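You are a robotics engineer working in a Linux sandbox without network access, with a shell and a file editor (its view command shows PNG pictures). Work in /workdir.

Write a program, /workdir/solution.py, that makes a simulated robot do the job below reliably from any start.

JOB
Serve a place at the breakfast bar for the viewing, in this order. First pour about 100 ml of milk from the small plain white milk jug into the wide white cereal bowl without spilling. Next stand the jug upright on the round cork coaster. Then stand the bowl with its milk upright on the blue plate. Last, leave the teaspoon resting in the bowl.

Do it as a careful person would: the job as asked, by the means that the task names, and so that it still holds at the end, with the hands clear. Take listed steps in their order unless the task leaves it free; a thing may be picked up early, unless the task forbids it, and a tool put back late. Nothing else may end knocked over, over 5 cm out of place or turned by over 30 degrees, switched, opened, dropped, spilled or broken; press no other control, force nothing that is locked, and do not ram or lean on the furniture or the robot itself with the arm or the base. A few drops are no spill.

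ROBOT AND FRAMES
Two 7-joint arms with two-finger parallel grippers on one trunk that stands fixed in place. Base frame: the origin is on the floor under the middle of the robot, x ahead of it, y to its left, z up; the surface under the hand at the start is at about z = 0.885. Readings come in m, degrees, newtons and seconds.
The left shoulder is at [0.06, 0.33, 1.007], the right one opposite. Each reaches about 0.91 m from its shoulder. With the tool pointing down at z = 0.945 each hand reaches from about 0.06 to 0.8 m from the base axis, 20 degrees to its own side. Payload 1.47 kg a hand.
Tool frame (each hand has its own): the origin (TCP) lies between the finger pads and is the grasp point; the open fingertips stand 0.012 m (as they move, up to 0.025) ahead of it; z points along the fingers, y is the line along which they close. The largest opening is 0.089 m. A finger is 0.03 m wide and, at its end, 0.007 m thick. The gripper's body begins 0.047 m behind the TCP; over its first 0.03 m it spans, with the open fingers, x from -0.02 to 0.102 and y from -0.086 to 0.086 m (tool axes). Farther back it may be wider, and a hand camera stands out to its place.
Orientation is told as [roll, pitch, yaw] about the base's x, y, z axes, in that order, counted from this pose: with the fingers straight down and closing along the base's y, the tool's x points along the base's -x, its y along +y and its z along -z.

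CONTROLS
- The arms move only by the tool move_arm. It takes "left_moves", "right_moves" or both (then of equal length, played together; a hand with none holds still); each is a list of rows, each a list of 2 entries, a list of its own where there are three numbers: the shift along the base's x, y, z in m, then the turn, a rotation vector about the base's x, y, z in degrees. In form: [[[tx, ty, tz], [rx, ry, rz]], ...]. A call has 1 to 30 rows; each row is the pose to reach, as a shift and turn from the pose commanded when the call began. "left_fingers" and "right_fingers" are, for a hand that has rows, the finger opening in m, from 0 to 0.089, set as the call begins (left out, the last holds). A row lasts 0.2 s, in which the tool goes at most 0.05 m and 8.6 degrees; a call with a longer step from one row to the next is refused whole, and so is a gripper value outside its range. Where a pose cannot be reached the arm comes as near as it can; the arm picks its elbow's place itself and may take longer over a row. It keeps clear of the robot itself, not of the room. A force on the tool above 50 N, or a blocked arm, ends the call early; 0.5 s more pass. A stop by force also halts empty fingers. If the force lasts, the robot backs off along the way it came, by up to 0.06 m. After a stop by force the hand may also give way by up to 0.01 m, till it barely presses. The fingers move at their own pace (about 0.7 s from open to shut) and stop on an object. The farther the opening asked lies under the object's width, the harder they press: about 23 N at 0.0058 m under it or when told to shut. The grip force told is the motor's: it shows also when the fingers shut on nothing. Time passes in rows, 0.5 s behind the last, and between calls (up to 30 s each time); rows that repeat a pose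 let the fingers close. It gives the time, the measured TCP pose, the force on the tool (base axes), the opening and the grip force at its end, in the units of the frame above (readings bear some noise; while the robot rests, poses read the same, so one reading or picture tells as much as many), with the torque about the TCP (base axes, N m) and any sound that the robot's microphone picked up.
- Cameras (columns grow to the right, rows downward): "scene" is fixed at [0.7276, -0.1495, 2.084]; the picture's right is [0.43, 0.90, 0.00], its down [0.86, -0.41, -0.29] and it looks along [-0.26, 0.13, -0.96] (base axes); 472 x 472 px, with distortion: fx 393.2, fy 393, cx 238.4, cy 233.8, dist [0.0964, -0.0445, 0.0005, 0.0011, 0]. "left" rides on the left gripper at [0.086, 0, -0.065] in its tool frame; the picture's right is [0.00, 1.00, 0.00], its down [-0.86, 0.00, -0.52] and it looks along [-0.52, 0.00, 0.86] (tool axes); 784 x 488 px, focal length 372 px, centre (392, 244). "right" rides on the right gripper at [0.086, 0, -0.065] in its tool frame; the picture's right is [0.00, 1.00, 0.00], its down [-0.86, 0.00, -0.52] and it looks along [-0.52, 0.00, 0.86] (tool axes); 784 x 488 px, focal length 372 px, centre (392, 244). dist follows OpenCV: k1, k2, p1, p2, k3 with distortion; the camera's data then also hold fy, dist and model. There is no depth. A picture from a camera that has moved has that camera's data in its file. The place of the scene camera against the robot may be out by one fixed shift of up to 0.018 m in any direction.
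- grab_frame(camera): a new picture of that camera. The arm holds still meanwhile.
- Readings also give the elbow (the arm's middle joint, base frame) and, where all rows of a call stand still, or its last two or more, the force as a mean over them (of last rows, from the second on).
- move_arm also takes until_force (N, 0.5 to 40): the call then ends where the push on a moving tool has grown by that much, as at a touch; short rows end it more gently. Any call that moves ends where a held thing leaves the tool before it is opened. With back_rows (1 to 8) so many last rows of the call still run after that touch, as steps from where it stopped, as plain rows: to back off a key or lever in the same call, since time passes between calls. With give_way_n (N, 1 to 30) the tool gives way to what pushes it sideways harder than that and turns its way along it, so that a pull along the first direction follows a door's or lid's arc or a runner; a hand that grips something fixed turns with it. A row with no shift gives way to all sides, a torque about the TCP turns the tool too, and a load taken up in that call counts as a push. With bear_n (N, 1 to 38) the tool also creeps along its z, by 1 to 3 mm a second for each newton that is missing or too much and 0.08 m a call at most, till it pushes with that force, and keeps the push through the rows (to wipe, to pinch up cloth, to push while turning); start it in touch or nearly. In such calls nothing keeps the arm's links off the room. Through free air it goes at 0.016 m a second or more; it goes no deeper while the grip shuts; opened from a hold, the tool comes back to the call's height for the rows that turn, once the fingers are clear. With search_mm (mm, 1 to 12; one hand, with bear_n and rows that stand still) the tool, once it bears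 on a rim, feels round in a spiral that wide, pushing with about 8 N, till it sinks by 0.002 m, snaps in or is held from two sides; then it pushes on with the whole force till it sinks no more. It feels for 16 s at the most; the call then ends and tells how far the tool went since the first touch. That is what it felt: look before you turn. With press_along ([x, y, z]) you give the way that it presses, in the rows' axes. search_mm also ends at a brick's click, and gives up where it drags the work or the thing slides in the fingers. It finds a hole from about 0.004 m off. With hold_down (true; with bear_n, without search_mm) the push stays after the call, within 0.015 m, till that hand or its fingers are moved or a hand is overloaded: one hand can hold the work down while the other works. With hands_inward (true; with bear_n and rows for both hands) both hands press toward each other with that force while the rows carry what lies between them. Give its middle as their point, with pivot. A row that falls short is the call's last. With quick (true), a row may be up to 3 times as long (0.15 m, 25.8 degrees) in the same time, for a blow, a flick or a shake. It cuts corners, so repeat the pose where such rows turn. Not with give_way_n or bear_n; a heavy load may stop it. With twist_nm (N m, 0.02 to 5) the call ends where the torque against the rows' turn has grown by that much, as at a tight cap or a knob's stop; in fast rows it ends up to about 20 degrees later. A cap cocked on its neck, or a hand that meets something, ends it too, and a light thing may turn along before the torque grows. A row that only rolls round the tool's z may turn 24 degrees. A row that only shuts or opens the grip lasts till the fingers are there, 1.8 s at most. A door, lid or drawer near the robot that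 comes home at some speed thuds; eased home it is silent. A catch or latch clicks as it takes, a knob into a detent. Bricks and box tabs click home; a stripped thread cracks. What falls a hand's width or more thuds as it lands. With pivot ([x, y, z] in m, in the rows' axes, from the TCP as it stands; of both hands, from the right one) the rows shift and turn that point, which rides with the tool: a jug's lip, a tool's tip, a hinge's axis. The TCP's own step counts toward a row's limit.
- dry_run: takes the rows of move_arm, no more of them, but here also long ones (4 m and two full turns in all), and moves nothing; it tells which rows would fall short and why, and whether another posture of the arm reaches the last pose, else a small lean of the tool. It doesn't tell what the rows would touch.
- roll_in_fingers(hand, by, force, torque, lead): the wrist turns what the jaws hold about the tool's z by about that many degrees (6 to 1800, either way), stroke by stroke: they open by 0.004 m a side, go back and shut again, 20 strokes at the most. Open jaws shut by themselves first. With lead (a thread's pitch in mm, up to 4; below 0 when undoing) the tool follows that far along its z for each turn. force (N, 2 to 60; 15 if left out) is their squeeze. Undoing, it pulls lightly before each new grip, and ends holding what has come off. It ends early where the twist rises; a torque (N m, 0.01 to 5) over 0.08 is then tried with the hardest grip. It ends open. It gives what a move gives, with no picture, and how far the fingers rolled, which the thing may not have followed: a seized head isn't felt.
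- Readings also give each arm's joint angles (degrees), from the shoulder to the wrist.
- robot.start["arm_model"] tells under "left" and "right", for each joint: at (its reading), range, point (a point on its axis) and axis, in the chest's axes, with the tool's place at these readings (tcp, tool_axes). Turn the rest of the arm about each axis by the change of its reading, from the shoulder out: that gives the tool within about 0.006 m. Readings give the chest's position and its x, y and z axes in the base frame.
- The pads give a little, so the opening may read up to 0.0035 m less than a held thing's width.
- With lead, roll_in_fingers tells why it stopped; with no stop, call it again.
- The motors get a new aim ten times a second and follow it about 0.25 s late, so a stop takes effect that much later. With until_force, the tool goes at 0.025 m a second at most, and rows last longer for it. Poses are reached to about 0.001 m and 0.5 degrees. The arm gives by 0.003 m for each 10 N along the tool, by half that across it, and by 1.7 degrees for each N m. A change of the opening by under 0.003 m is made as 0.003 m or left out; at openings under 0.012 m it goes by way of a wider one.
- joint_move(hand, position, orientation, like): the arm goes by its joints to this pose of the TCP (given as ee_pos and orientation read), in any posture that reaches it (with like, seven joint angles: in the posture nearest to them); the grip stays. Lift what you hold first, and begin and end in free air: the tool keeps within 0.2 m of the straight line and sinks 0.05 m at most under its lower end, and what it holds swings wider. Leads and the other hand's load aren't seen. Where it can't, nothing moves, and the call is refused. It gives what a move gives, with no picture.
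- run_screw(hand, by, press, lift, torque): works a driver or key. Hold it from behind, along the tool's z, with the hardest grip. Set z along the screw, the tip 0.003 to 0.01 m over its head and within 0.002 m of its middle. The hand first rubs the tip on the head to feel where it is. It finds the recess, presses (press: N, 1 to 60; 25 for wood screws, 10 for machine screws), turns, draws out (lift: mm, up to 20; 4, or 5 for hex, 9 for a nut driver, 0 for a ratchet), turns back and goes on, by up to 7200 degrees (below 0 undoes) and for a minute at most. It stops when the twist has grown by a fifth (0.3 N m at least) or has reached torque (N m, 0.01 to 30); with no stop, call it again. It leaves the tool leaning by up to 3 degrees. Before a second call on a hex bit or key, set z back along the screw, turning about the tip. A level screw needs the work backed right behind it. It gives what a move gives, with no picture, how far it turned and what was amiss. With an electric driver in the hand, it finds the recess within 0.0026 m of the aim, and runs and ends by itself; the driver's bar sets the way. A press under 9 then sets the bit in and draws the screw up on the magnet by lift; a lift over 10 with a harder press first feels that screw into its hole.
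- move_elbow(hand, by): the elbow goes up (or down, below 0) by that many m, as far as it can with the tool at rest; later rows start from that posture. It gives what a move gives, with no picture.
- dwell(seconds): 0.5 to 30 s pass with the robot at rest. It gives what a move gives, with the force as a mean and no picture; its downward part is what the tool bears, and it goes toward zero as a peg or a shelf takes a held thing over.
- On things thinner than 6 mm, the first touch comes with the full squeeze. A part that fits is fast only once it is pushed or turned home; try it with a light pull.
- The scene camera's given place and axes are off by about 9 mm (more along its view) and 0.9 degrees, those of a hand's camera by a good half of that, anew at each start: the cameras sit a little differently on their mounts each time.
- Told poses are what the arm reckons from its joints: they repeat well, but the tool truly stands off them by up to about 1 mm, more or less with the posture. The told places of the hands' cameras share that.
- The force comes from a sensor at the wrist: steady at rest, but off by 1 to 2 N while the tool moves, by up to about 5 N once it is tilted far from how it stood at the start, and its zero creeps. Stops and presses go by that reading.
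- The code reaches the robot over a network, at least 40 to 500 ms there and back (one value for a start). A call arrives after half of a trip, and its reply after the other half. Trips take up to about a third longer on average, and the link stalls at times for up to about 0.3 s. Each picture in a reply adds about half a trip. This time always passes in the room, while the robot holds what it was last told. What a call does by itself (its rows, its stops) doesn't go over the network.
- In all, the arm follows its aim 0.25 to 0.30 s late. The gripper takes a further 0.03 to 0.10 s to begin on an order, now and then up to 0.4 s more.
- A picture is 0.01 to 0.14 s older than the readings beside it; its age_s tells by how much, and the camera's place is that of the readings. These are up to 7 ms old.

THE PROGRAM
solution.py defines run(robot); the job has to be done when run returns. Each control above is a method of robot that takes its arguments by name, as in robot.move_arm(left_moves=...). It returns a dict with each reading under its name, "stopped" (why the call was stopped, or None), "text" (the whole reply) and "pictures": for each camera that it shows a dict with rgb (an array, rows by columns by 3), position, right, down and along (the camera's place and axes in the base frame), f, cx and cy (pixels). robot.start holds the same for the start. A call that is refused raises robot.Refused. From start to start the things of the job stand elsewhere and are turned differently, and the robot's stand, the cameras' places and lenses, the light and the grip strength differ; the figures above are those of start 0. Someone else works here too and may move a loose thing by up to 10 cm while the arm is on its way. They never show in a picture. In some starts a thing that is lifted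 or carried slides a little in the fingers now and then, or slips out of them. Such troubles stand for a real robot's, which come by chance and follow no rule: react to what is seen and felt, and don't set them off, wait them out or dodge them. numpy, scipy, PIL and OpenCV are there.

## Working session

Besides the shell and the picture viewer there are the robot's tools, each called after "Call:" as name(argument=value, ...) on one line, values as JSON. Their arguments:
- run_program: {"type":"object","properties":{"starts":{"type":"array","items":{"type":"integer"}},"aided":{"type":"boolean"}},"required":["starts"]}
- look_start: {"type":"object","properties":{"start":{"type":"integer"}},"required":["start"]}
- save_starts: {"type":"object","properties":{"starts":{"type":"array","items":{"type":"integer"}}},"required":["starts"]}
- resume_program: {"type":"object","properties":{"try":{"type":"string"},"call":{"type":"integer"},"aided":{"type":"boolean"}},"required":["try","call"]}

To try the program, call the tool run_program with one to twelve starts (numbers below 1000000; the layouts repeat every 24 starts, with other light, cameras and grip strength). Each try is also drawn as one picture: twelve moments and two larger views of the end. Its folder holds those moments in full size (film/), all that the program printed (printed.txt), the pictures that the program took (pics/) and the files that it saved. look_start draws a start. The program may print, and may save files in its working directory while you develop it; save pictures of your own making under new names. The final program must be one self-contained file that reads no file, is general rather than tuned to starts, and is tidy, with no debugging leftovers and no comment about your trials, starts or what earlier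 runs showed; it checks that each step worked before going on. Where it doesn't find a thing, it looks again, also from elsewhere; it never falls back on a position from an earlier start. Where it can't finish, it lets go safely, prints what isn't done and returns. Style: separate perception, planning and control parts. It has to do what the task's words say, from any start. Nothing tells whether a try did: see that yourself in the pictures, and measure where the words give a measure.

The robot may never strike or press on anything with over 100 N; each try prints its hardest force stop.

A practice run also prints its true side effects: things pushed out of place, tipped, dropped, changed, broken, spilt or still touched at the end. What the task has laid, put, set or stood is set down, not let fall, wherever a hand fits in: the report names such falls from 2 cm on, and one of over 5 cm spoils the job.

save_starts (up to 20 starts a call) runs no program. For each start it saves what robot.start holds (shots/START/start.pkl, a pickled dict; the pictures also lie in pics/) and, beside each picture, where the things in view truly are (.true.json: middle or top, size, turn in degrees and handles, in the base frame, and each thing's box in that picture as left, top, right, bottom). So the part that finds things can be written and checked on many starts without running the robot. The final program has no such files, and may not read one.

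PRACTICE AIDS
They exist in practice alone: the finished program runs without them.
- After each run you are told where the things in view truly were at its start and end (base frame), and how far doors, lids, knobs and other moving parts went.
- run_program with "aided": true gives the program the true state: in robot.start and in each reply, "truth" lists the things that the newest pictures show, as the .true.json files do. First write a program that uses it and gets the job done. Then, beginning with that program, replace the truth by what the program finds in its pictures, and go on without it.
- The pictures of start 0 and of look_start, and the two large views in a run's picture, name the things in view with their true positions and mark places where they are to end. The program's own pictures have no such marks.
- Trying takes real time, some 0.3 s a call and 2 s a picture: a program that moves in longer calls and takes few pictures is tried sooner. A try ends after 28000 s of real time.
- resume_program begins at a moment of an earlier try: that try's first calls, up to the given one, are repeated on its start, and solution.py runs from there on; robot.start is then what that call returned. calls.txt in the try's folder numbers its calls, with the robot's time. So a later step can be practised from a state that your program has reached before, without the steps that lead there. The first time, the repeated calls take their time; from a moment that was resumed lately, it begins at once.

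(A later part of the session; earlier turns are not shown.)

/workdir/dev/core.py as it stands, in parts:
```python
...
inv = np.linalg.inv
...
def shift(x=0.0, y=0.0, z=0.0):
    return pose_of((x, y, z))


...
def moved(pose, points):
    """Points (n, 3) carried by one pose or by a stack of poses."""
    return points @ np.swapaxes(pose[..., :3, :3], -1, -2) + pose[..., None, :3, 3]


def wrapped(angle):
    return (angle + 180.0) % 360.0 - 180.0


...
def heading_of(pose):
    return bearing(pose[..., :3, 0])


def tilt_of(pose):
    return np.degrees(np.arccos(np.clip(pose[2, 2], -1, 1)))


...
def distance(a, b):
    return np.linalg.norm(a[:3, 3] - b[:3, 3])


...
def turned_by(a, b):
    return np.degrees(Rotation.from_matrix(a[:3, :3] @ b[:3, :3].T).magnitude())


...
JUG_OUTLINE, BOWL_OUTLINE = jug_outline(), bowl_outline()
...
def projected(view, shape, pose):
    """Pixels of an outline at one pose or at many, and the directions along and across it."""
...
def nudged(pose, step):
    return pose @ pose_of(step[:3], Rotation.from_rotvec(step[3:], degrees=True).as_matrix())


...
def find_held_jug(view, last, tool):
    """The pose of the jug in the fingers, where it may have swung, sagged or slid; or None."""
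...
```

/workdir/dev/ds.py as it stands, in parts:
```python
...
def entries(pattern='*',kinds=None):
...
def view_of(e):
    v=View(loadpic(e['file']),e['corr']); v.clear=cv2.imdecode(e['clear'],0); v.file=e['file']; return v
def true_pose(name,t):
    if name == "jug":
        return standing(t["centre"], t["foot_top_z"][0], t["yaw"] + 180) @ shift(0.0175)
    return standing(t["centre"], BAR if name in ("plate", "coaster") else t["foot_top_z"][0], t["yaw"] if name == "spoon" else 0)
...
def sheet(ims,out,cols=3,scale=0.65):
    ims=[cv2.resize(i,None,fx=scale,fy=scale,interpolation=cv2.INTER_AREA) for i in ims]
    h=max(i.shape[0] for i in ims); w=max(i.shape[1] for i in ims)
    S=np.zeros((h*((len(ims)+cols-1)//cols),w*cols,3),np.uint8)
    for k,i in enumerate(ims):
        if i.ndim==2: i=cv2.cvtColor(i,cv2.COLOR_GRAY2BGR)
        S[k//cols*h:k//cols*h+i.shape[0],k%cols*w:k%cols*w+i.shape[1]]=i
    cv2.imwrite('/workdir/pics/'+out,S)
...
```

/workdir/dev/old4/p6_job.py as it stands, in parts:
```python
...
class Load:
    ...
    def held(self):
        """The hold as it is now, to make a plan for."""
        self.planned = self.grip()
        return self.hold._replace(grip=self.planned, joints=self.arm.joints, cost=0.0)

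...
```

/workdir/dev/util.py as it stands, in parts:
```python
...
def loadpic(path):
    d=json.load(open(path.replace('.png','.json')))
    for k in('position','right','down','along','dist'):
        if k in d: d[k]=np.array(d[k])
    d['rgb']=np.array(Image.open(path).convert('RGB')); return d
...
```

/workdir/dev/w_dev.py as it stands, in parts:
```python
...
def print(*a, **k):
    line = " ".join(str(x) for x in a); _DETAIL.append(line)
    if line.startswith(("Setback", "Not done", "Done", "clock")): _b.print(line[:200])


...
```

Call:
run_program(starts=[103,105,106,107,108,109,110,112,113,114,115,116], aided=true)

```text
start 103: the program ran to its end; ended at 450 s after 224 calls; force stops 0; side effects: none; picture: runs/042_start103/film.png
truly, at the start (base frame, m): milk jug middle [0.877, 0.027, 0.935], turned -84.0 degrees; cereal bowl middle [0.205, 0.004, 0.919], turned 56.0 degrees; coaster middle [0.589, -0.309, 0.888], turned 32.0 degrees; side plate middle [0.576, 0.223, 0.903], turned -135.0 degrees; teaspoon middle [0.785, 0.376, 0.892], turned -5.0 degrees; dinner plate middle [0.576, 0.223, 0.899], turned -135.0 degrees; round place mat middle [0.576, 0.223, 0.886], turned -135.0 degrees
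truly, at the end (base frame, m): milk jug middle [0.573, -0.317, 0.941], turned -145.0 degrees; cereal bowl middle [0.579, 0.223, 0.932], turned 132.0 degrees; coaster middle [0.589, -0.309, 0.888], turned 32.0 degrees; side plate middle [0.576, 0.223, 0.903], turned -135.0 degrees; teaspoon middle [0.583, 0.255, 0.946], turned -99.0 degrees
truly, parts that move: tap lever turns from 0 (shut) to 50 (open) degrees: 0 at the start, 0 to 0 on the way, 0 at the end
Done, with about 125 ml of milk in the bowl
[L14stop] held@9:turn10 [h7stop] [h7stop] [h7stop] [h7stop] held@13:turn12 [h8stop] held@14:turn12 [h7stop] [L3] held@20:turn18 [h2] ml0/0.08 gj16.3 held@23:turn16 gj16.8 gj16.3 held@25:turn16 r128w6 ml12/0.66 r36w56 [h3] ml40/0.70 r-20w69 held@31:turn17 [h2] held@32:turn17 [h3] held@33:turn17 [h2] held@34:turn18 [h3] held@35:turn18 [h2] held@36:turn17 [h3] ml125/0.74 [h2] held@38:turn17 [h1] held@39:turn19 [h2] held@40:turn20 [h0] held@41:turn21 [h1] held@42:turn21 [h0] close-bowl@51:0.49 pick8 streak0.23
clock 450.0 calls 224 pics 61 cpu 92

start 105: the program ran to its end; ended at 477 s after 245 calls; force stops 0; side effects: none; picture: runs/042_start105/film.png
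truly, at the start (base frame, m): milk jug middle [0.742, 0.047, 0.935], turned -180.0 degrees; cereal bowl middle [0.364, -0.442, 0.919], turned -31.0 degrees; coaster middle [0.857, -0.149, 0.888], turned -82.0 degrees; side plate middle [0.35, -0.035, 0.903], turned -90.0 degrees; teaspoon middle [0.387, 0.292, 0.892], turned 158.0 degrees; tap lever middle [0.64, 0.545, 0.966], turned to 0.0 degrees (shut 0.0, open 50.0); teacup middle [0.595, 0.41, 0.92], turned 110.0 degrees; washing-up liquid pump middle [0.588, 0.73, 1.043], slid to -0.0 (shut 0.0, open 0.013); round place mat middle [0.35, 0.655, 0.887], turned -90.0 degrees; teapot lid middle [0.71, 0.303, 0.992], turned -90.0 degrees; washing-up liquid bottle middle [0.575, 0.73, 0.946], turned -90.0 degrees; tea tray middle [0.66, 0.305, 0.893], turned -90.0 degrees; teapot middle [0.71, 0.305, 0.936], turned -90.0 degrees; teacup middle [0.595, 0.2, 0.92], turned -110.0 degrees; tea bag middle [0.73, 0.445, 0.894]; plug middle [0.678, 0.71, 0.901], turned 90.0 degrees
truly, at the end (base frame, m): milk jug middle [0.839, -0.136, 0.941], turned 134.0 degrees; cereal bowl middle [0.352, -0.035, 0.932], turned 28.0 degrees; coaster middle [0.857, -0.149, 0.888], turned -82.0 degrees; side plate middle [0.35, -0.035, 0.903], turned -90.0 degrees; teaspoon middle [0.355, 0.0, 0.946], turned -97.0 degrees
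truly, parts that move: tap lever turns from 0 (shut) to 50 (open) degrees: 0 at the start, 0 to 0 on the way, 0 at the end; washing-up liquid pump slides from 0 (shut) to 13 (open) mm: -0 at the start, -0 to -0 on the way, -0 at the end
Setback: left hand to [ 0.86 -0.09  0.98]: no way there
Done, with about 98 ml of milk in the bowl
[L12stop] [L6] gj14.8 held@14:turn11 [h5] ml0/0.08 r124w27 ml0/0.06 r50w50 ml73/0.80 r22w36 [h7] ml98/0.84 [h4] way103 FAIL [h9stop] [L7stop] [R2] gj13.2 held@36:miss0.52 gj12.4 held@37:miss0.44 pick8 streak0.27
clock 477.3 calls 245 pics 54 cpu 88

start 106: the program ran to its end; ended at 349 s after 186 calls; force stops 0; side effects: none; picture: runs/042_start106/film.png
truly, at the start (base frame, m): milk jug middle [0.848, -0.151, 0.935], turned -66.0 degrees; cereal bowl middle [0.336, -0.338, 0.919], turned 130.0 degrees; coaster middle [0.791, 0.001, 0.888], turned -92.0 degrees; side plate middle [0.4, 0.065, 0.903], turned -90.0 degrees; teaspoon middle [0.427, 0.317, 0.892], turned -107.0 degrees; dinner plate middle [0.4, 0.065, 0.899], turned -90.0 degrees; round place mat middle [0.4, 0.065, 0.886], turned -90.0 degrees
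truly, at the end (base frame, m): milk jug middle [0.803, -0.009, 0.941], turned -47.0 degrees; cereal bowl middle [0.401, 0.064, 0.932], turned 130.0 degrees; coaster middle [0.791, 0.001, 0.888], turned -92.0 degrees; side plate middle [0.4, 0.065, 0.903], turned -90.0 degrees; teaspoon middle [0.402, 0.094, 0.945], turned -95.0 degrees
truly, parts that move: tap lever turns from 0 (shut) to 50 (open) degrees: 0 at the start, 0 to 0 on the way, 0 at the end
Done, with about 106 ml of milk in the bowl
[bowl] [R7] held@13:miss0.48 ml0/0.12 gj14.3 slid [h5] [h4] ml0/0.09 r126w20 ml21/0.72 r48w53 ml91/0.79 r38w26 ml106/0.79 [h1] pick8 streak0.41
clock 349.2 calls 186 pics 41 cpu 56

start 107: the program ran to its end; ended at 449 s after 222 calls; force stops 0; side effects: none; picture: runs/042_start107/film.png
truly, at the start (base frame, m): milk jug middle [0.819, -0.227, 0.935], turned 11.0 degrees; cereal bowl middle [0.304, -0.471, 0.919], turned -113.0 degrees; coaster middle [0.657, -0.291, 0.888], turned -115.0 degrees; side plate middle [0.35, -0.135, 0.903], turned -90.0 degrees; teaspoon middle [0.307, 0.294, 0.892], turned 108.0 degrees; dinner plate middle [0.35, -0.135, 0.899], turned -90.0 degrees; round place mat middle [0.35, -0.135, 0.886], turned -90.0 degrees; teacup middle [0.595, 0.1, 0.92], turned -110.0 degrees; teapot lid middle [0.71, 0.203, 0.992], turned -90.0 degrees; tea bag middle [0.73, 0.068, 0.894]; tea tray middle [0.66, 0.205, 0.893], turned -90.0 degrees; teacup middle [0.595, 0.31, 0.92], turned 110.0 degrees
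truly, at the end (base frame, m): milk jug middle [0.666, -0.308, 0.941], turned -62.0 degrees; cereal bowl middle [0.348, -0.133, 0.932], turned -77.0 degrees; coaster middle [0.657, -0.291, 0.888], turned -115.0 degrees; side plate middle [0.35, -0.135, 0.903], turned -90.0 degrees; teaspoon middle [0.355, -0.098, 0.947], turned -102.0 degrees
truly, parts that move: tap lever turns from 0 (shut) to 50 (open) degrees: 0 at the start, 0 to 0 on the way, 0 at the end
Done, with about 102 ml of milk in the bowl
[R13stop] [h9stop] [R5] ml0/0.05 r126w10 [h2] ml0/0.12 gj15.2 gj14.4 r34w99 [h3] ml88/0.81 r21w19 ml102/0.80 [h1] bowl@31:moved87 close-bowl@35:0.35 close-bowl@39:0.39 pick8 streak0.34
clock 448.5 calls 222 pics 53 cpu 74

start 108: the program ran to its end; ended at 384 s after 201 calls; force stops 0; side effects: none; picture: runs/042_start108/film.png
truly, at the start (base frame, m): milk jug middle [0.708, -0.124, 0.935], turned -116.0 degrees; cereal bowl middle [0.374, -0.151, 0.919], turned 52.0 degrees; coaster middle [0.782, -0.435, 0.888], turned -139.0 degrees; side plate middle [0.576, 0.081, 0.903], turned -135.0 degrees; teaspoon middle [0.731, 0.365, 0.892], turned -27.0 degrees; dinner plate middle [0.576, 0.081, 0.899], turned -135.0 degrees; round place mat middle [0.576, 0.081, 0.886], turned -135.0 degrees
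truly, at the end (base frame, m): milk jug middle [0.774, -0.45, 0.941], turned -120.0 degrees; cereal bowl middle [0.576, 0.08, 0.932], turned 36.0 degrees; coaster middle [0.782, -0.435, 0.888], turned -139.0 degrees; side plate middle [0.576, 0.081, 0.903], turned -135.0 degrees; teaspoon middle [0.585, 0.111, 0.946], turned -104.0 degrees
Done, with about 102 ml of milk in the bowl
[bowl] [R9stop] [R4] [h2] ml0/0.05 slid [h2] [h3] ml0/0.17 slid [h2] ml0/0.06 r126w0 ml0/0.29 r35w87 ml102/0.62 [h1] pick8 streak0.41
clock 383.7 calls 201 pics 48 cpu 84

start 109: the program ran to its end; ended at 407 s after 185 calls; force stops 0; side effects: none; picture: runs/042_start109/film.png
truly, at the start (base frame, m): milk jug middle [0.759, 0.05, 0.935], turned 161.0 degrees; cereal bowl middle [0.505, -0.202, 0.919], turned -145.0 degrees; coaster middle [0.848, -0.086, 0.888], turned -89.0 degrees; side plate middle [0.4, 0.115, 0.903], turned -90.0 degrees; teaspoon middle [0.332, 0.421, 0.892], turned -176.0 degrees; dinner plate middle [0.4, 0.115, 0.899], turned -90.0 degrees; round place mat middle [0.4, 0.115, 0.886], turned -90.0 degrees
truly, at the end (base frame, m): milk jug middle [0.842, -0.067, 0.941], turned 92.0 degrees; cereal bowl middle [0.4, 0.117, 0.932], turned -99.0 degrees; coaster middle [0.848, -0.086, 0.888], turned -89.0 degrees; side plate middle [0.4, 0.115, 0.903], turned -90.0 degrees; teaspoon middle [0.393, 0.148, 0.946], turned -77.0 degrees
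Done, with about 96 ml of milk in the bowl
[L7stop] [h7stop] gj60.7 [L3] gj14.5 held@15:turn12 [h3] ml0/0.04 r125w0 ml0/0.04 r35w95 ml88/0.79 r21w31 ml96/0.79 [h2] gj14.0 [h2] pick8 streak0.35
clock 407.1 calls 185 pics 42 cpu 64

start 110: the program ran to its end; ended at 412 s after 177 calls; force stops 0; side effects: none; picture: runs/042_start110/film.png
truly, at the start (base frame, m): milk jug middle [0.828, 0.071, 0.935], turned -179.0 degrees; cereal bowl middle [0.647, -0.409, 0.919], turned -103.0 degrees; coaster middle [0.764, -0.068, 0.888], turned -19.0 degrees; side plate middle [0.45, 0.015, 0.903], turned -90.0 degrees; teaspoon middle [0.362, 0.427, 0.892], turned 133.0 degrees; round place mat middle [0.45, 0.705, 0.887], turned -90.0 degrees; dinner plate middle [0.45, 0.015, 0.899], turned -90.0 degrees; teacup middle [0.695, 0.46, 0.92], turned 110.0 degrees; round place mat middle [0.45, 0.015, 0.886], turned -90.0 degrees; tap lever middle [0.74, 0.595, 0.966], turned to 0.0 degrees (shut 0.0, open 50.0); washing-up liquid bottle middle [0.675, 0.78, 0.946], turned -90.0 degrees
truly, at the end (base frame, m): milk jug middle [0.756, -0.056, 0.941], turned 143.0 degrees; cereal bowl middle [0.449, 0.014, 0.932], turned -42.0 degrees; coaster middle [0.764, -0.068, 0.888], turned -19.0 degrees; side plate middle [0.45, 0.015, 0.903], turned -90.0 degrees; teaspoon middle [0.442, 0.047, 0.946], turned -81.0 degrees
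truly, parts that move: tap lever turns from 0 (shut) to 50 (open) degrees: 0 at the start, 0 to 0 on the way, 0 at the end
Done, with about 98 ml of milk in the bowl
[L10stop] [R5] held@14:turn16 [h3] ml0/0.11 r123w29 ml18/0.74 slid [h4] ml18/0.75 r37w67 ml98/0.81 [h2] pick8 streak0.31
clock 412.3 calls 177 pics 40 cpu 62

start 112: the program ran to its end; ended at 411 s after 185 calls; force stops 0; side effects: none; picture: runs/042_start112/film.png
truly, at the start (base frame, m): milk jug middle [0.806, 0.098, 0.935], turned -7.0 degrees; cereal bowl middle [0.385, -0.229, 0.919], turned 64.0 degrees; coaster middle [0.797, -0.139, 0.888], turned -139.0 degrees; side plate middle [0.45, 0.115, 0.903], turned -90.0 degrees; teaspoon middle [0.441, 0.41, 0.892], turned 27.0 degrees; round place mat middle [0.45, 0.805, 0.887], turned -90.0 degrees; teacup middle [0.695, 0.56, 0.92], turned 110.0 degrees
truly, at the end (base frame, m): milk jug middle [0.798, -0.121, 0.941], turned 98.0 degrees; cereal bowl middle [0.448, 0.113, 0.932], turned 81.0 degrees; coaster middle [0.797, -0.139, 0.888], turned -139.0 degrees; side plate middle [0.45, 0.115, 0.903], turned -90.0 degrees; teaspoon middle [0.449, 0.144, 0.946], turned -87.0 degrees
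truly, parts that move: tap lever turns from 0 (shut) to 50 (open) degrees: 0 at the start, 0 to 0 on the way, 0 at the end
Setback: stopped in row 11 (left hand): the held thing left the tool; the commanded pose is now the measured one
Done, with about 94 ml of milk in the bowl
[L9stop] [L3] ml0/0.04 gj14.8 r126w6 [h2] ml10/0.55 r35w105 ml94/0.80 [h2] pick8 pick8 streak0.35
clock 410.8 calls 185 pics 41 cpu 59

start 113: the program ran to its end; ended at 332 s after 166 calls; force stops 0; side effects: none; picture: runs/042_start113/film.png
truly, at the start (base frame, m): milk jug middle [0.764, 0.198, 0.935], turned 153.0 degrees; cereal bowl middle [0.289, -0.095, 0.919], turned -101.0 degrees; coaster middle [0.853, -0.045, 0.888], turned -55.0 degrees; side plate middle [0.35, 0.165, 0.903], turned -90.0 degrees; teaspoon middle [0.302, 0.398, 0.892], turned 179.0 degrees; dinner plate middle [0.35, 0.165, 0.899], turned -90.0 degrees; round place mat middle [0.35, 0.165, 0.886], turned -90.0 degrees
truly, at the end (base frame, m): milk jug middle [0.849, -0.025, 0.941], turned 92.0 degrees; cereal bowl middle [0.35, 0.162, 0.932], turned -83.0 degrees; coaster middle [0.853, -0.045, 0.888], turned -56.0 degrees; side plate middle [0.35, 0.165, 0.903], turned -90.0 degrees; teaspoon middle [0.344, 0.194, 0.946], turned -79.0 degrees
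Setback: the spoon isn't in the fingers
Done, with about 100 ml of milk in the bowl
[L4] gj14.7 held@9:turn12 [h3] ml0/0.06 r125w18 ml10/0.64 gj14.0 r34w109 [h3] ml100/0.80 [h2] fallen pick8 streak0.38
clock 332.4 calls 166 pics 37 cpu 48

start 114: the program ran to its end; ended at 339 s after 175 calls; force stops 0; side effects: none; picture: runs/042_start114/film.png
truly, at the start (base frame, m): milk jug middle [0.851, -0.003, 0.935], turned 175.0 degrees; cereal bowl middle [0.543, -0.333, 0.919], turned -123.0 degrees; coaster middle [0.719, -0.135, 0.888], turned -82.0 degrees; side plate middle [0.45, 0.065, 0.903], turned -90.0 degrees; teaspoon middle [0.333, 0.464, 0.892], turned 70.0 degrees; round place mat middle [0.45, 0.755, 0.887], turned -90.0 degrees; teacup middle [0.695, 0.51, 0.92], turned 110.0 degrees
truly, at the end (base frame, m): milk jug middle [0.716, -0.152, 0.941], turned -123.0 degrees; cereal bowl middle [0.448, 0.066, 0.932], turned -77.0 degrees; coaster middle [0.719, -0.135, 0.888], turned -82.0 degrees; side plate middle [0.45, 0.065, 0.903], turned -90.0 degrees; teaspoon middle [0.437, 0.098, 0.946], turned -75.0 degrees
Done, with about 92 ml of milk in the bowl
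swing34 [L9stop] [L2] held@14:miss0.54 ml0/0.05 r125w80 ml20/0.73 held@17:turn18 slid [h2] held@18:turn17 [h2] ml20/0.73 r46w101 ml92/0.78 [h1] pick8 streak0.22
clock 339.2 calls 175 pics 40 cpu 60

start 115: the program ran to its end; ended at 484 s after 236 calls; force stops 0; side effects: none; picture: runs/042_start115/film.png
truly, at the start (base frame, m): milk jug middle [0.842, -0.151, 0.935], turned -106.0 degrees; cereal bowl middle [0.263, -0.453, 0.919], turned -178.0 degrees; coaster middle [0.712, -0.377, 0.888], turned -15.0 degrees; side plate middle [0.35, -0.035, 0.903], turned -90.0 degrees; teaspoon middle [0.329, 0.418, 0.892], turned -37.0 degrees; teacup middle [0.595, 0.41, 0.92], turned 110.0 degrees; round place mat middle [0.35, 0.655, 0.887], turned -90.0 degrees; tap lever middle [0.64, 0.545, 0.966], turned to 0.0 degrees (shut 0.0, open 50.0); teacup middle [0.595, 0.2, 0.92], turned -110.0 degrees; teapot lid middle [0.71, 0.303, 0.992], turned -90.0 degrees; washing-up liquid pump middle [0.588, 0.73, 1.043], slid to -0.0 (shut 0.0, open 0.013); tea tray middle [0.66, 0.305, 0.893], turned -90.0 degrees; teapot middle [0.71, 0.305, 0.936], turned -90.0 degrees
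truly, at the end (base frame, m): milk jug middle [0.693, -0.368, 0.941], turned 161.0 degrees; cereal bowl middle [0.351, -0.039, 0.932], turned -86.0 degrees; coaster middle [0.712, -0.377, 0.888], turned -15.0 degrees; side plate middle [0.35, -0.035, 0.903], turned -90.0 degrees; teaspoon middle [0.355, -0.008, 0.947], turned -78.0 degrees
truly, parts that move: tap lever turns from 0 (shut) to 50 (open) degrees: 0 at the start, 0 to 0 on the way, 0 at the end; washing-up liquid pump slides from 0 (shut) to 13 (open) mm: -0 at the start, -0 to -0 on the way, -0 at the end
Setback: stopped in row 11 (left hand): the held thing left the tool; the commanded pose is now the measured one
Done, with about 96 ml of milk in the bowl
[R12stop] [R4] gj14.8 held@14:turn11 [h2] ml0/0.06 r125w0 ml0/0.06 r35w92 [h2] ml86/0.43 r20w0 [h2] ml96/0.74 [h1] gb12.2 pick8 spoon@42:moved61 nopick nopick pick3 streak0.28
clock 484.1 calls 236 pics 46 cpu 72

start 116: the program ran to its end; ended at 369 s after 171 calls; force stops 0; side effects: none; picture: runs/042_start116/film.png
truly, at the start (base frame, m): milk jug middle [0.858, 0.072, 0.935], turned 40.0 degrees; cereal bowl middle [0.481, -0.354, 0.919], turned 141.0 degrees; coaster middle [0.7, -0.341, 0.888], turned 16.0 degrees; side plate middle [0.45, 0.015, 0.903], turned -90.0 degrees; teaspoon middle [0.514, 0.36, 0.892], turned 161.0 degrees; round place mat middle [0.45, 0.705, 0.887], turned -90.0 degrees; teacup middle [0.695, 0.46, 0.92], turned 110.0 degrees; tap lever middle [0.74, 0.594, 0.966], turned to 0.0 degrees (shut 0.0, open 50.0); washing-up liquid pump middle [0.688, 0.78, 1.043], slid to -0.0 (shut 0.0, open 0.013)
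truly, at the end (base frame, m): milk jug middle [0.703, -0.325, 0.941], turned 75.0 degrees; cereal bowl middle [0.45, 0.016, 0.932], turned -174.0 degrees; coaster middle [0.7, -0.341, 0.888], turned 16.0 degrees; side plate middle [0.45, 0.015, 0.903], turned -90.0 degrees; teaspoon middle [0.457, 0.048, 0.946], turned -101.0 degrees
truly, parts that move: tap lever turns from 0 (shut) to 50 (open) degrees: 0 at the start, 0 to 0 on the way, 0 at the end; washing-up liquid pump slides from 0 (shut) to 13 (open) mm: -0 at the start, -0 to -0 on the way, -0 at the end
Done, with about 102 ml of milk in the bowl
[R11stop] [L4] ml0/0.06 r125w2 ml20/0.71 r44w81 ml102/0.79 [h3] nopick pick7 streak0.33
clock 368.8 calls 171 pics 39 cpu 63
```

```bash
cd /workdir/runs/042_start103; grep -E "in hand|held|PLAN|TIP|MILK|GAP|shut|release" detail.txt | cut -c1-150 | head -120
```

```text
[10] t=22 PLAN jug left pitch 33 skew -140 cost 14.1 stop (0.6900,-0.1800,0.885) h60
   [22] shut gap 0.0619 force 24.8 F [-3.3, -1.8, 0.9] z 0.9851
   [27] pic9 in hand s0.68 turn [-2. 10. -1.] tilt 11 true 0
   pic9 held jug tilt 0/11 off [ 5. 14. -3.] gap 0.0619
[27] t=95 PLAN jug left pitch 42 skew -135 cost 7.1 stop (0.6900,-0.1800,0.885) h60
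   [29] pic10 in hand s0.68 turn [-2. -8. -1.] tilt 8 true 11
   pic10 held jug tilt 11/8 off [ -8.  -2. -14.] gap 0.0619
[29] t=100 PLAN jug left pitch 38 skew -140 cost 7.1 stop (0.6900,-0.1800,0.885) h60
   [31] pic11 in hand s0.67 turn [ 1. -7. -0.] tilt 8 true 5
   pic11 held jug tilt 5/8 off [-7. -9. -7.] gap 0.0619
[31] t=104 PLAN jug left pitch 31 skew -142 cost 7.0 stop (0.6900,-0.1800,0.885) h60
   [33] pic12 in hand s0.73 turn [0. 7. 1.] tilt 6 true 6
   pic12 held jug tilt 6/6 off [ 1.  5. -5.] gap 0.0619
[33] t=109 PLAN jug left pitch 36 skew -140 cost 7.0 stop (0.6900,-0.1800,0.885) h60
   [35] pic13 in hand s0.71 turn [-5. 11. -0.] tilt 13 true 3
   pic13 held jug tilt 3/13 off [-1. 20. -7.] gap 0.0619
[35] t=114 PLAN jug left pitch 48 skew -137 cost 7.8 stop (0.6900,-0.1800,0.885) h60
   [37] pic14 in hand s0.66 turn [  4. -12.  -0.] tilt 12 true 14
   pic14 held jug tilt 14/12 off [ -7.  -9. -12.] gap 0.0619
[37] t=118 PLAN jug left pitch 36 skew -141 cost 7.2 stop (0.6900,-0.1800,0.885) h60
   [39] pic15 in hand s0.63 turn [-3. -2. -0.] tilt 3 true 3
   pic15 held jug tilt 3/3 off [-8. -0. -2.] gap 0.0617
   [41] release jug dz 1.7 gap 0.0617
[44] t=132 PLAN jug left pitch 24 skew -90 cost 3.5 goal (0.2077,0.0894,0.978) h-90
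   [58] shut gap 0.0173 force 24.7 F [-3.5, -1.7, 4.6] z 0.9522
   [63] pic20 in hand s0.82 turn [10. 15.  1.] tilt 24 true 10
   pic20 held jug tilt 10/24 off [-23. -19.   1.] gap 0.0168
[63] t=173 PLAN jug left pitch 17 skew -85 cost 2.4 goal (0.1830,0.0873,0.979) h-75
   [66] pic21 in hand s0.83 turn [2. 0. 1.] tilt 20 true 15
   pic21 held jug tilt 15/19 off [-23.  -9.  -8.] gap 0.0168
   pic21 MILK None [0.0115 0.0757]
   [70] pic22 in hand s0.82 turn [1. 1. 0.] tilt 5 true 13
   pic22 held jug tilt 13/4 off [-8. -4. -1.] gap 0.0168
   [72] GAP ('jug', 0.0168) -> 0.0163
   [73] pic23 in hand s0.83 turn [ -8. -13.  -2.] tilt 8 true 9
   pic23 held jug tilt 9/8 off [ 4. -4. -9.] gap 0.0163
   [77] GAP ('jug', 0.0163) -> 0.0168
   [78] pic24 in hand s0.82 turn [ 3. -1.  1.] tilt 54 true 55
   pic24 held jug tilt 55/54 off [  4. -46. -33.] gap 0.0168
   [80] GAP ('jug', 0.0168) -> 0.0163
   [81] pic25 in hand s0.87 turn [ 6. 15.  0.] tilt 16 true 4
   pic25 held jug tilt 4/16 off [ -7. -21.   9.] gap 0.0163
   [82] TIP 90 rest 215->128 weighed 6
   [85] pic26 in hand s0.83 turn [ 1. -0.  1.] tilt 21 true 16
   pic26 held jug tilt 16/21 off [-26. -11.  -9.] gap 0.0163
   pic26 MILK 11.833333333333336 [0.012  0.6587]
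   [89] pic27 in hand s0.83 turn [ 2. -1.  1.] tilt 7 true 13
   pic27 held jug tilt 13/7 off [-14.  -5.  -3.] gap 0.0163
   [98] TIP 88 rest 128->36 weighed 56
   [101] pic28 in hand s0.80 turn [1. 0. 1.] tilt 24 true 15
   pic28 held jug tilt 15/24 off [-32. -11. -11.] gap 0.0163
[101] t=238 PLAN jug left pitch 17 skew -89 cost 3.1 goal (0.1838,0.0881,0.980) h-75
   [103] pic29 in hand s0.82 turn [0. 0. 0.] tilt 24 true 15
   pic29 held jug tilt 15/24 off [-33. -11. -11.] gap 0.0163
   pic29 MILK 40.04166666666669 [0.0188 0.7009]
   [107] pic30 in hand s0.84 turn [-1.  1. -1.] tilt 8 true 12
   pic30 held jug tilt 12/8 off [-15.  -6.  -0.] gap 0.0163
   [116] TIP 60 rest 36->-20 weighed 69
   [119] pic31 in hand s0.79 turn [ -8. -15.  -2.] tilt 19 true 16
   pic31 held jug tilt 16/19 off [-18.   6. -27.] gap 0.0163
[119] t=273 PLAN jug left pitch 18 skew -89 cost 2.2 goal (0.1839,0.0879,0.980) h-75
   [121] pic32 in hand s0.81 turn [ 7. 16.  0.] tilt 27 true 12
   pic32 held jug tilt 12/27 off [-23. -27.  -1.] gap 0.0163
[121] t=276 PLAN jug left pitch 17 skew -86 cost 3.1 goal (0.1842,0.0874,0.980) h-75
   [123] pic33 in hand s0.76 turn [ -9. -14.  -2.] tilt 18 true 17
   pic33 held jug tilt 17/18 off [-14.   7. -24.] gap 0.0163
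[123] t=279 PLAN jug left pitch 20 skew -87 cost 1.8 goal (0.1838,0.0879,0.980) h-75
   [125] pic34 in hand s0.81 turn [ 8. 16.  1.] tilt 26 true 11
   pic34 held jug tilt 11/26 off [-19. -26.   3.] gap 0.0163
[125] t=282 PLAN jug left pitch 17 skew -84 cost 3.1 goal (0.1839,0.0875,0.980) h-75
   [127] pic35 in hand s0.76 turn [ -9. -15.  -2.] tilt 17 true 17
   pic35 held jug tilt 17/17 off [-13.   7. -24.] gap 0.0161
[127] t=285 PLAN jug left pitch 21 skew -86 cost 1.8 goal (0.1840,0.0881,0.980) h-75
   [129] pic36 in hand s0.80 turn [ 8. 15.  2.] tilt 25 true 11
   pic36 held jug tilt 11/25 off [-19. -24.   5.] gap 0.0161
[129] t=287 PLAN jug left pitch 17 skew -84 cost 2.9 goal (0.1843,0.0878,0.980) h-75
   [131] pic37 in hand s0.75 turn [-0. -1.  1.] tilt 21 true 17
   pic37 held jug tilt 17/21 off [-25. -10.  -8.] gap 0.0161
   pic37 MILK 125.00000000000013 [0.032  0.7368]
[131] t=290 PLAN jug left pitch 17 skew -84 cost 1.9 goal (0.5918,-0.3078,0.911) h-15
   [134] pic38 in hand s0.78 turn [ -9. -15.  -0.] tilt 17 true 17
   pic38 held jug tilt 17/17 off [-13.  -6. -23.] gap 0.0161
[134] t=297 PLAN jug left pitch 21 skew -88 cost 0.6 goal (0.5901,-0.3068,0.911) h0
   [137] pic39 in hand s0.77 turn [ 9. 17.  1.] tilt 26 true 12
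   pic39 held jug tilt 12/26 off [ 21. -24.   5.] gap 0.0161
[137] t=300 PLAN jug left pitch 17 skew -85 cost 1.7 goal (0.5901,-0.3066,0.911) h30
   [140] pic40 in hand s0.77 turn [-11. -16.  -3.] tilt 17 true 19
   pic40 held jug tilt 19/17 off [ -9. -11. -23.] gap 0.0161
[140] t=304 PLAN jug left pitch 24 skew -87 cost 0.4 goal (0.5887,-0.3066,0.911) h30
   [143] pic41 in hand s0.80 turn [12. 17.  3.] tilt 27 true 12
   pic41 held jug tilt 12/27 off [ 30. -11.   6.] gap 0.0161
[143] t=306 PLAN jug left pitch 17 skew -85 cost 1.5 goal (0.5892,-0.3063,0.911) h30
   [146] pic42 in hand s0.75 turn [-12. -17.  -3.] tilt 18 true 19
   pic42 held jug tilt 19/18 off [-11. -12. -24.] gap 0.0161
[146] t=309 PLAN jug left pitch 24 skew -88 cost 0.4 goal (0.5887,-0.3067,0.911) h30
   [149] pic43 in hand s0.77 turn [ 2. -0. -0.] tilt 10 true 11
   pic43 held jug tilt 11/10 off [ 3. -8. -8.] gap 0.0161
   [152] pic44 in hand s0.78 turn [-0.  0. -0.] tilt 2 true 4
   pic44 held jug tilt 4/2 off [-1. -2. -3.] gap 0.0161
   [154] release jug dz 0.4 gap 0.0161
[164] t=334 PLAN bowl left pitch 70 skew -140 cost 0.3 goal (0.5771,0.2254,0.918) h75
   [177] shut gap 0.0127 force 24.7 F [-0.4, -0.1, -0.3] z 0.9466
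   pic52 held bowl tilt 1/0 off [ 1. -0. -2.] gap 0.0127
   [183] release bowl dz 0.3 gap 0.0127
[193] t=388 PLAN spoon left pitch 75 skew 0 cost 4.1 goal (0.6148,0.4720,0.910) h-98
   [207] shut gap 0.0079 force 24.6 F [-0.9, 0.1, 0.9] z 0.9153
   pic60 held spoon tilt 0/0 off [ 0.  1. -0.] gap 0.0079
   [216] release spoon dz -4.8 gap 0.0079
```

```bash
cd /workdir/dev; cat t_held.py
```

```text
from ds import *
ims=[]; want=[int(x) for x in sys.argv[2:]]
for e in entries(sys.argv[1],['held']):
    if want and e['n'] not in want: continue
    v=view_of(e); last,tool=e['args']; r=find_held_jug(v,last,tool)
    im=cv2.cvtColor(loadpic(v.file)['rgb'],cv2.COLOR_RGB2BGR).copy()
    for P,col in ((last,(0,0,255)),(r,(0,200,0))):
        if P is not None:
            for p in projected(v,JUG_OUTLINE,P)[0]: cv2.circle(im,tuple(np.round(p).astype(int)),2,col,-1)
    cv2.putText(im,f"{e['name'][2:]}/{e['n']} was {e['out'][1]:.2f}",(4,24),0,.8,(255,0,0),2); ims.append(im)
sheet(ims[:12],'../pics/held.png',3,0.66)
```

```bash
cd /workdir/dev; export OMP_NUM_THREADS=1; python3 t_held.py 042_start103 9 10 13 20 21 22 23 25 31 32 41 42; ls /workdir/pics/held.png
```

```text
/workdir/pics/held.png
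```

View /workdir/pics/held.png

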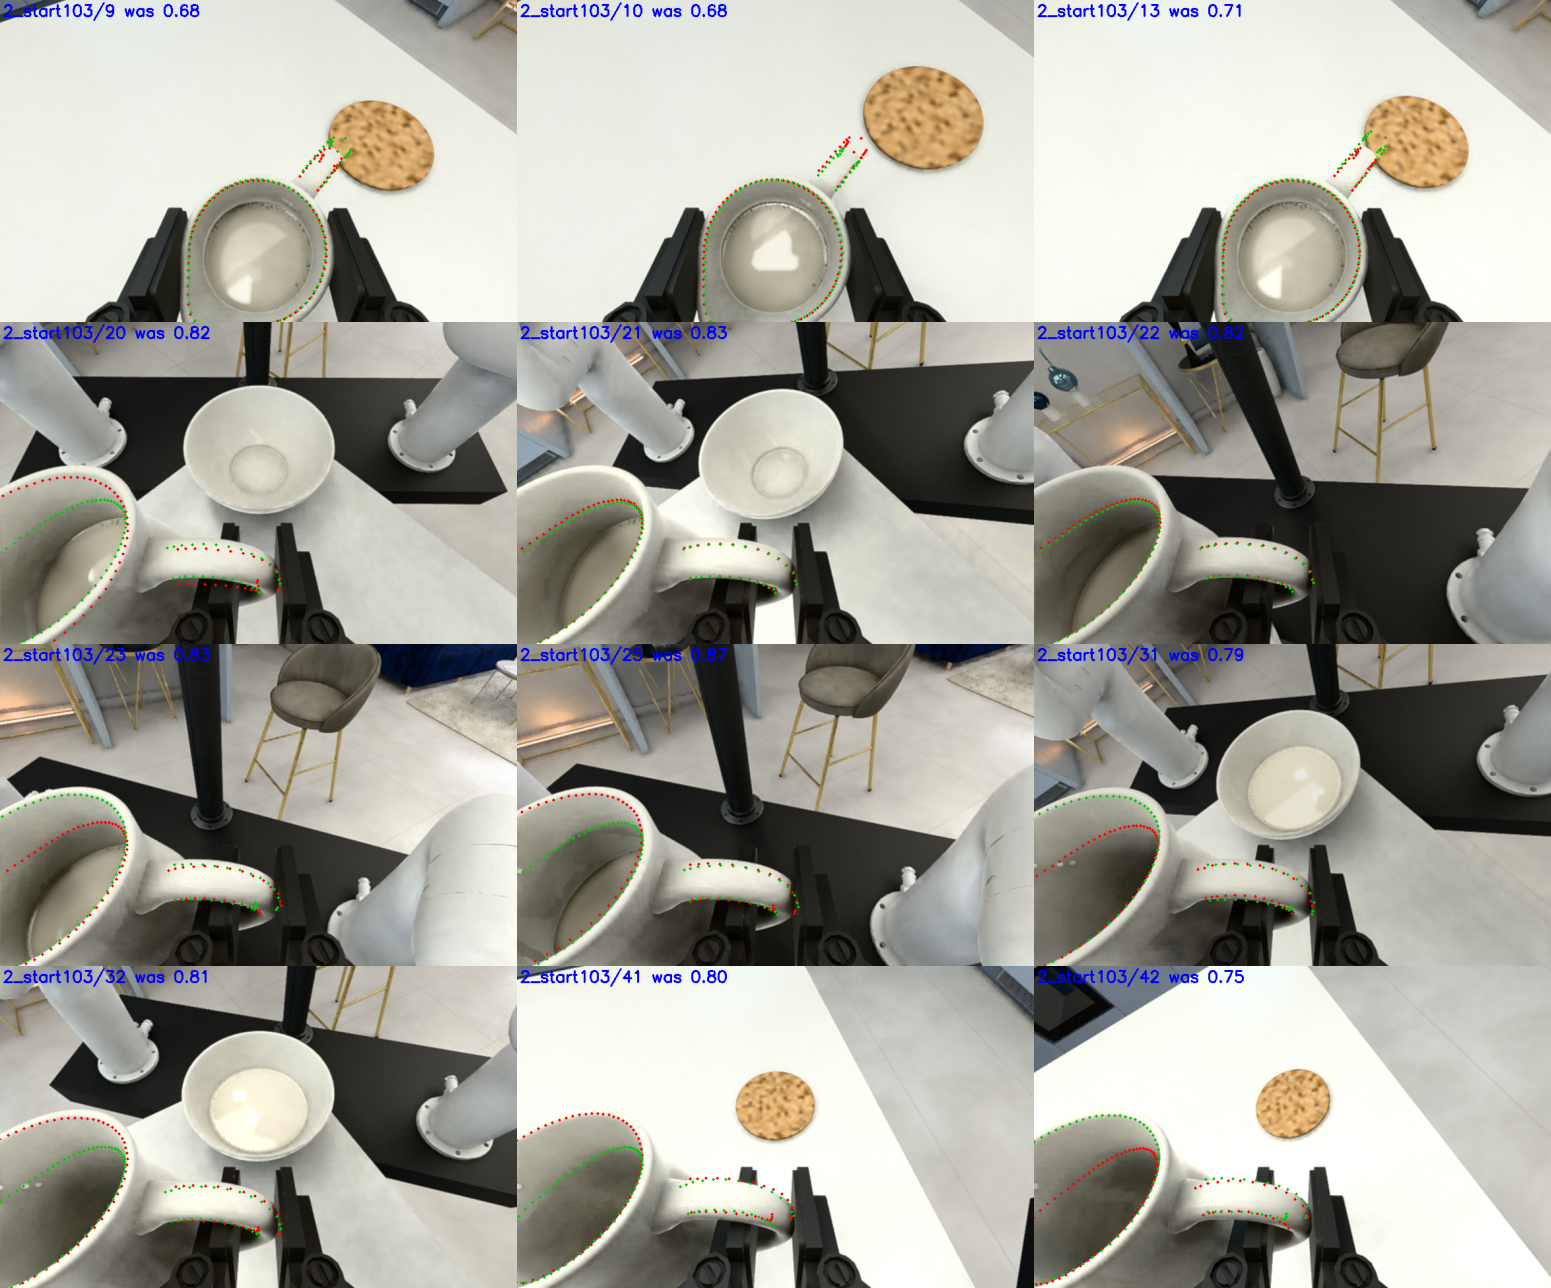

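```bash
cd /workdir/dev; export OMP_NUM_THREADS=1; python3 - <<'EOF'
from ds import *
E=[e for e in entries('0[234]*',['held'])]
print(len(E), len({e['name'] for e in E}), sum('milk jug' in e['truth'] for e in E))
print(E[-3]['truth']['milk jug']); print(E[-3]['out'])
import collections
print(collections.Counter(e['name'][:3] for e in E))
EOF
```

```text
669 58 669
{'name': 'milk jug', 'centre': [0.335, -0.322, 1.032], 'size': [0.115, 0.075, 0.1], 'yaw': 60.0, 'tilt': 15, 'foot_top_z': [0.973, 1.091], 'handles': [[0.364, -0.278, 1.046]]}
(array([[-0.4899,  0.8443,  0.217 ,  0.3158],
       [-0.8713, -0.4663, -0.153 , -0.3283],
       [-0.028 , -0.264 ,  0.9641,  0.9847],
       [ 0.    ,  0.    ,  0.    ,  1.    ]]), np.float64(0.8286213048320932))
Counter({'042': 167, '030': 81, '035': 77, '041': 71, '033': 70, '040': 68, '029': 47, '028': 25, '032': 19, '026': 17, '027': 17, '034': 10})
```

```bash
cd /workdir/dev; export OMP_NUM_THREADS=1; cat > t_held2.py <<'EOF'
from ds import *
from scipy.optimize import least_squares
from multiprocessing import Pool
def build():
    U=[e['truth']['milk jug'] for e in entries('04*',['jug']) if 'milk jug' in e['truth'] and e['truth']['milk jug']['tilt']==0]
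    H=np.mean([(inv(true_pose('jug',t))@[*t['handles'][0],1])[:3] for t in U],axis=0); print('handle',H)
    C=np.array([-.0175,0,.05]); out=[]
    for e in entries('0[234]*',['held']):
        t=e['truth']['milk jug']; last,tool=e['args']
        local=inv(last)@tool; handle=local[0,3]<-.04
        def res(x):
            P=nudged(last,x); p=moved(P,np.array([C,H]))
            r=[*(p[0]-t['centre'])*1000,*(p[1]-t['handles'][0])*1000,tilt_of(P)-t['tilt']]
            if t['tilt']<40: r.append(wrapped(heading_of(P)-t['yaw']-180))
            q=(inv(P)@tool)[:3,3]; r+=list((q-local[:3,3])*1000/4)
            return r
        s=min((least_squares(res,[0,0,0,a,0,0],x_scale=[.001]*3+[1]*3) for a in(-15,0,15)),key=lambda s:s.cost)
        e['T']=nudged(last,s.x); e['cost']=s.cost; e['handle']=handle; out.append(e)
    pickle.dump(out,open('/tmp/held.pkl','wb'))
if __name__=='__main__':
    build(); E=pickle.load(open('/tmp/held.pkl','rb'))
    print(np.percentile([e['cost'] for e in E],[50,90,99]))
    for h in (True,False):
        er=[turned_by(e['out'][0],e['T']) for e in E if e['handle']==h and e['out'][0] is not None]
        print(h,len(er),np.percentile(er,[50,80,90,95,99]).round(1),'miss',sum(e['handle']==h and e['out'][0] is None for e in E))
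EOF
python3 t_held2.py
```

```text
handle [-0.0708  0.      0.0639]
[  0.3876   1.6066 244.5911]
True 599 [ 2.3  3.6  5.1  9.7 18.9] miss 30
False 40 [ 5.1  9.6 10.7 12.  22.5] miss 0
```

```bash
cd /workdir/dev; export OMP_NUM_THREADS=1 OPENBLAS_NUM_THREADS=1; cat > t_held3.py <<'EOF'
from ds import *
import ds
from multiprocessing import Pool
E=[e for e in pickle.load(open('/tmp/held.pkl','rb')) if e['cost']<6]
G=[]; prev=None
for e in E:
    last,tool=e['args']; s=inv(last)@tool
    same=prev is not None and prev['name']==e['name'] and any(p is not None and np.abs(inv(p)@prev['args'][1]-s).max()<2e-3 for p in (prev['args'][0],prev['out'][0]))
    if same: G[-1].append(e)
    else: G.append([e])
    prev=e
def seq(a):
    g,F=a; seat=inv(g[0]['args'][0])@g[0]['args'][1]; out=[]
    for e in g:
        v=view_of(e); tool=e['args'][1]; last=tool@inv(seat); t0=time.process_time(); r=F(v,last,tool,e); dt=time.process_time()-t0
        upd=r is not None and (turned_by(r,last)>2.5 or distance(r,last)>.003)
        if upd: seat=inv(r)@tool
        P=tool@inv(seat); d=Rotation.from_matrix((inv(e['T'])@P)[:3,:3]).as_rotvec(degrees=True)
        out.append(dict(name=e['name'],n=e['n'],handle=e['handle'],miss=r is None,err=turned_by(P,e['T']),d=d,jump=turned_by(P,last),dt=dt,P=P,lip=distance(P@shift(.036,0,.1),e['T']@shift(.036,0,.1))))
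    return out
def report(F,label,which=(True,False),show=10):
    with Pool(2) as p: R=sum(p.map(seq,[(g,F) for g in G if g[0]['handle'] in which],1),[])
    for h in which:
        r=[x for x in R if x['handle']==h]; er=[x['err'] for x in r]
        print(label,'handle' if h else 'neck',len(r),np.percentile(er,[50,80,90,95,99]).round(1),'>7:',sum(x>7 for x in er),'miss',sum(x['miss'] for x in r),'jumps',sum(x['jump']>5 for x in r),'bias',np.median([x['d'] for x in r],axis=0).round(1),'lip',(np.percentile([x['lip'] for x in r],[50,95,99])*1000).round(1),f"{np.mean([x['dt'] for x in r]):.2f}s")
        print('   ',' '.join(f"{x['name'][:3]}/{x['name'][9:]}:{x['n']}={x['err']:.0f}{'m'*x['miss']}" for x in sorted(r,key=lambda x:-x['err'])[:show]))
    pickle.dump(R,open('/tmp/heldR.pkl','wb')); return R
def base(v,last,tool,e): return find_held_jug(v,last,tool)
if __name__=='__main__':
    print(len(G)); report(base,'base',show=30)
EOF
time python3 t_held3.py
```

```text
88
base handle 614 [ 2.4  4.   5.6 10.  18.9] >7: 51 miss 14 jumps 84 bias [-0.3  0.4 -0.6] lip [ 3.1 12.3 28.9] 0.15s
    035/71:26=36 030/2:14=22 042/105:37=21m 042/114:17=20 041/122:16=19 041/122:14=19 041/122:15=19 042/103:35=19 042/105:36=18m 042/103:28=18 042/103:30=18 042/103:29=18 042/103:32=17 042/103:26=17 042/103:36=17 042/103:25=17 042/103:27=16 042/103:37=16 042/103:21=16 042/103:20=15 042/103:22=15 035/86:17=15 027/5:9=13 032/22:20=13 040/99:11=13 042/108:26=13 042/108:20=13 032/22:13=12 029/5:34=12m 029/5:33=12m
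base neck 40 [ 5.1  8.7 10.9 12.  22.5] >7: 12 miss 0 jumps 16 bias [0.1 0.1 0.1] lip [ 4.4  8.9 15.1] 0.13s
    028/6:14=27 042/103:13=15 033/71:10=12 033/71:11=11 035/71:11=11 042/103:9=11 035/83:10=10 035/83:9=10 027/6:9=8 030/6:9=8 035/71:10=8 027/4:9=8 042/107:10=7 042/107:9=7 042/103:15=7 042/109:9=6 042/103:11=6 042/103:10=6 030/6:10=6 034/81:9=5 040/102:9=5 042/103:14=4 042/105:31=4 042/103:12=4 042/109:10=4 029/19:9=3 035/84:13=3 033/71:17=2 042/112:9=2 042/114:9=2
real	1m6.392s
user	2m2.946s
sys	0m6.684s
```

```bash
cd /workdir/dev; export OMP_NUM_THREADS=1 OPENBLAS_NUM_THREADS=1; cat > t_held4.py <<'EOF'
from t_held3 import *
R=pickle.load(open('/tmp/heldR.pkl','rb')); ims=[]; seen={}
for x in sorted(R,key=lambda x:-x['err']):
    if x['handle']!=(sys.argv[1]=='h'): continue
    k=x['name']; seen[k]=seen.get(k,0)+1
    if seen[k]>1: continue
    e=[e for e in E if e['name']==x['name'] and e['n']==x['n']][0]; v=view_of(e)
    im=cv2.cvtColor(loadpic(v.file)['rgb'],cv2.COLOR_RGB2BGR).copy()
    for P,col in ((e['T'],(0,0,255)),(x['P'],(0,200,0))):
        for p in projected(v,JUG_OUTLINE,P)[0]: cv2.circle(im,tuple(np.round(p).astype(int)),2,col,-1)
    im=im[130:].copy()
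    cv2.putText(im,f"{e['name'][1:3]}/{e['name'][9:]}:{e['n']} {x['d'].round()} {'m'*x['miss']}",(4,24),0,.8,(255,0,0),2); ims.append(im)
    if len(ims)==12: break
sheet(ims,'held.png',3,0.66)
EOF
python3 t_held4.py h
```

```text
(no output)
```

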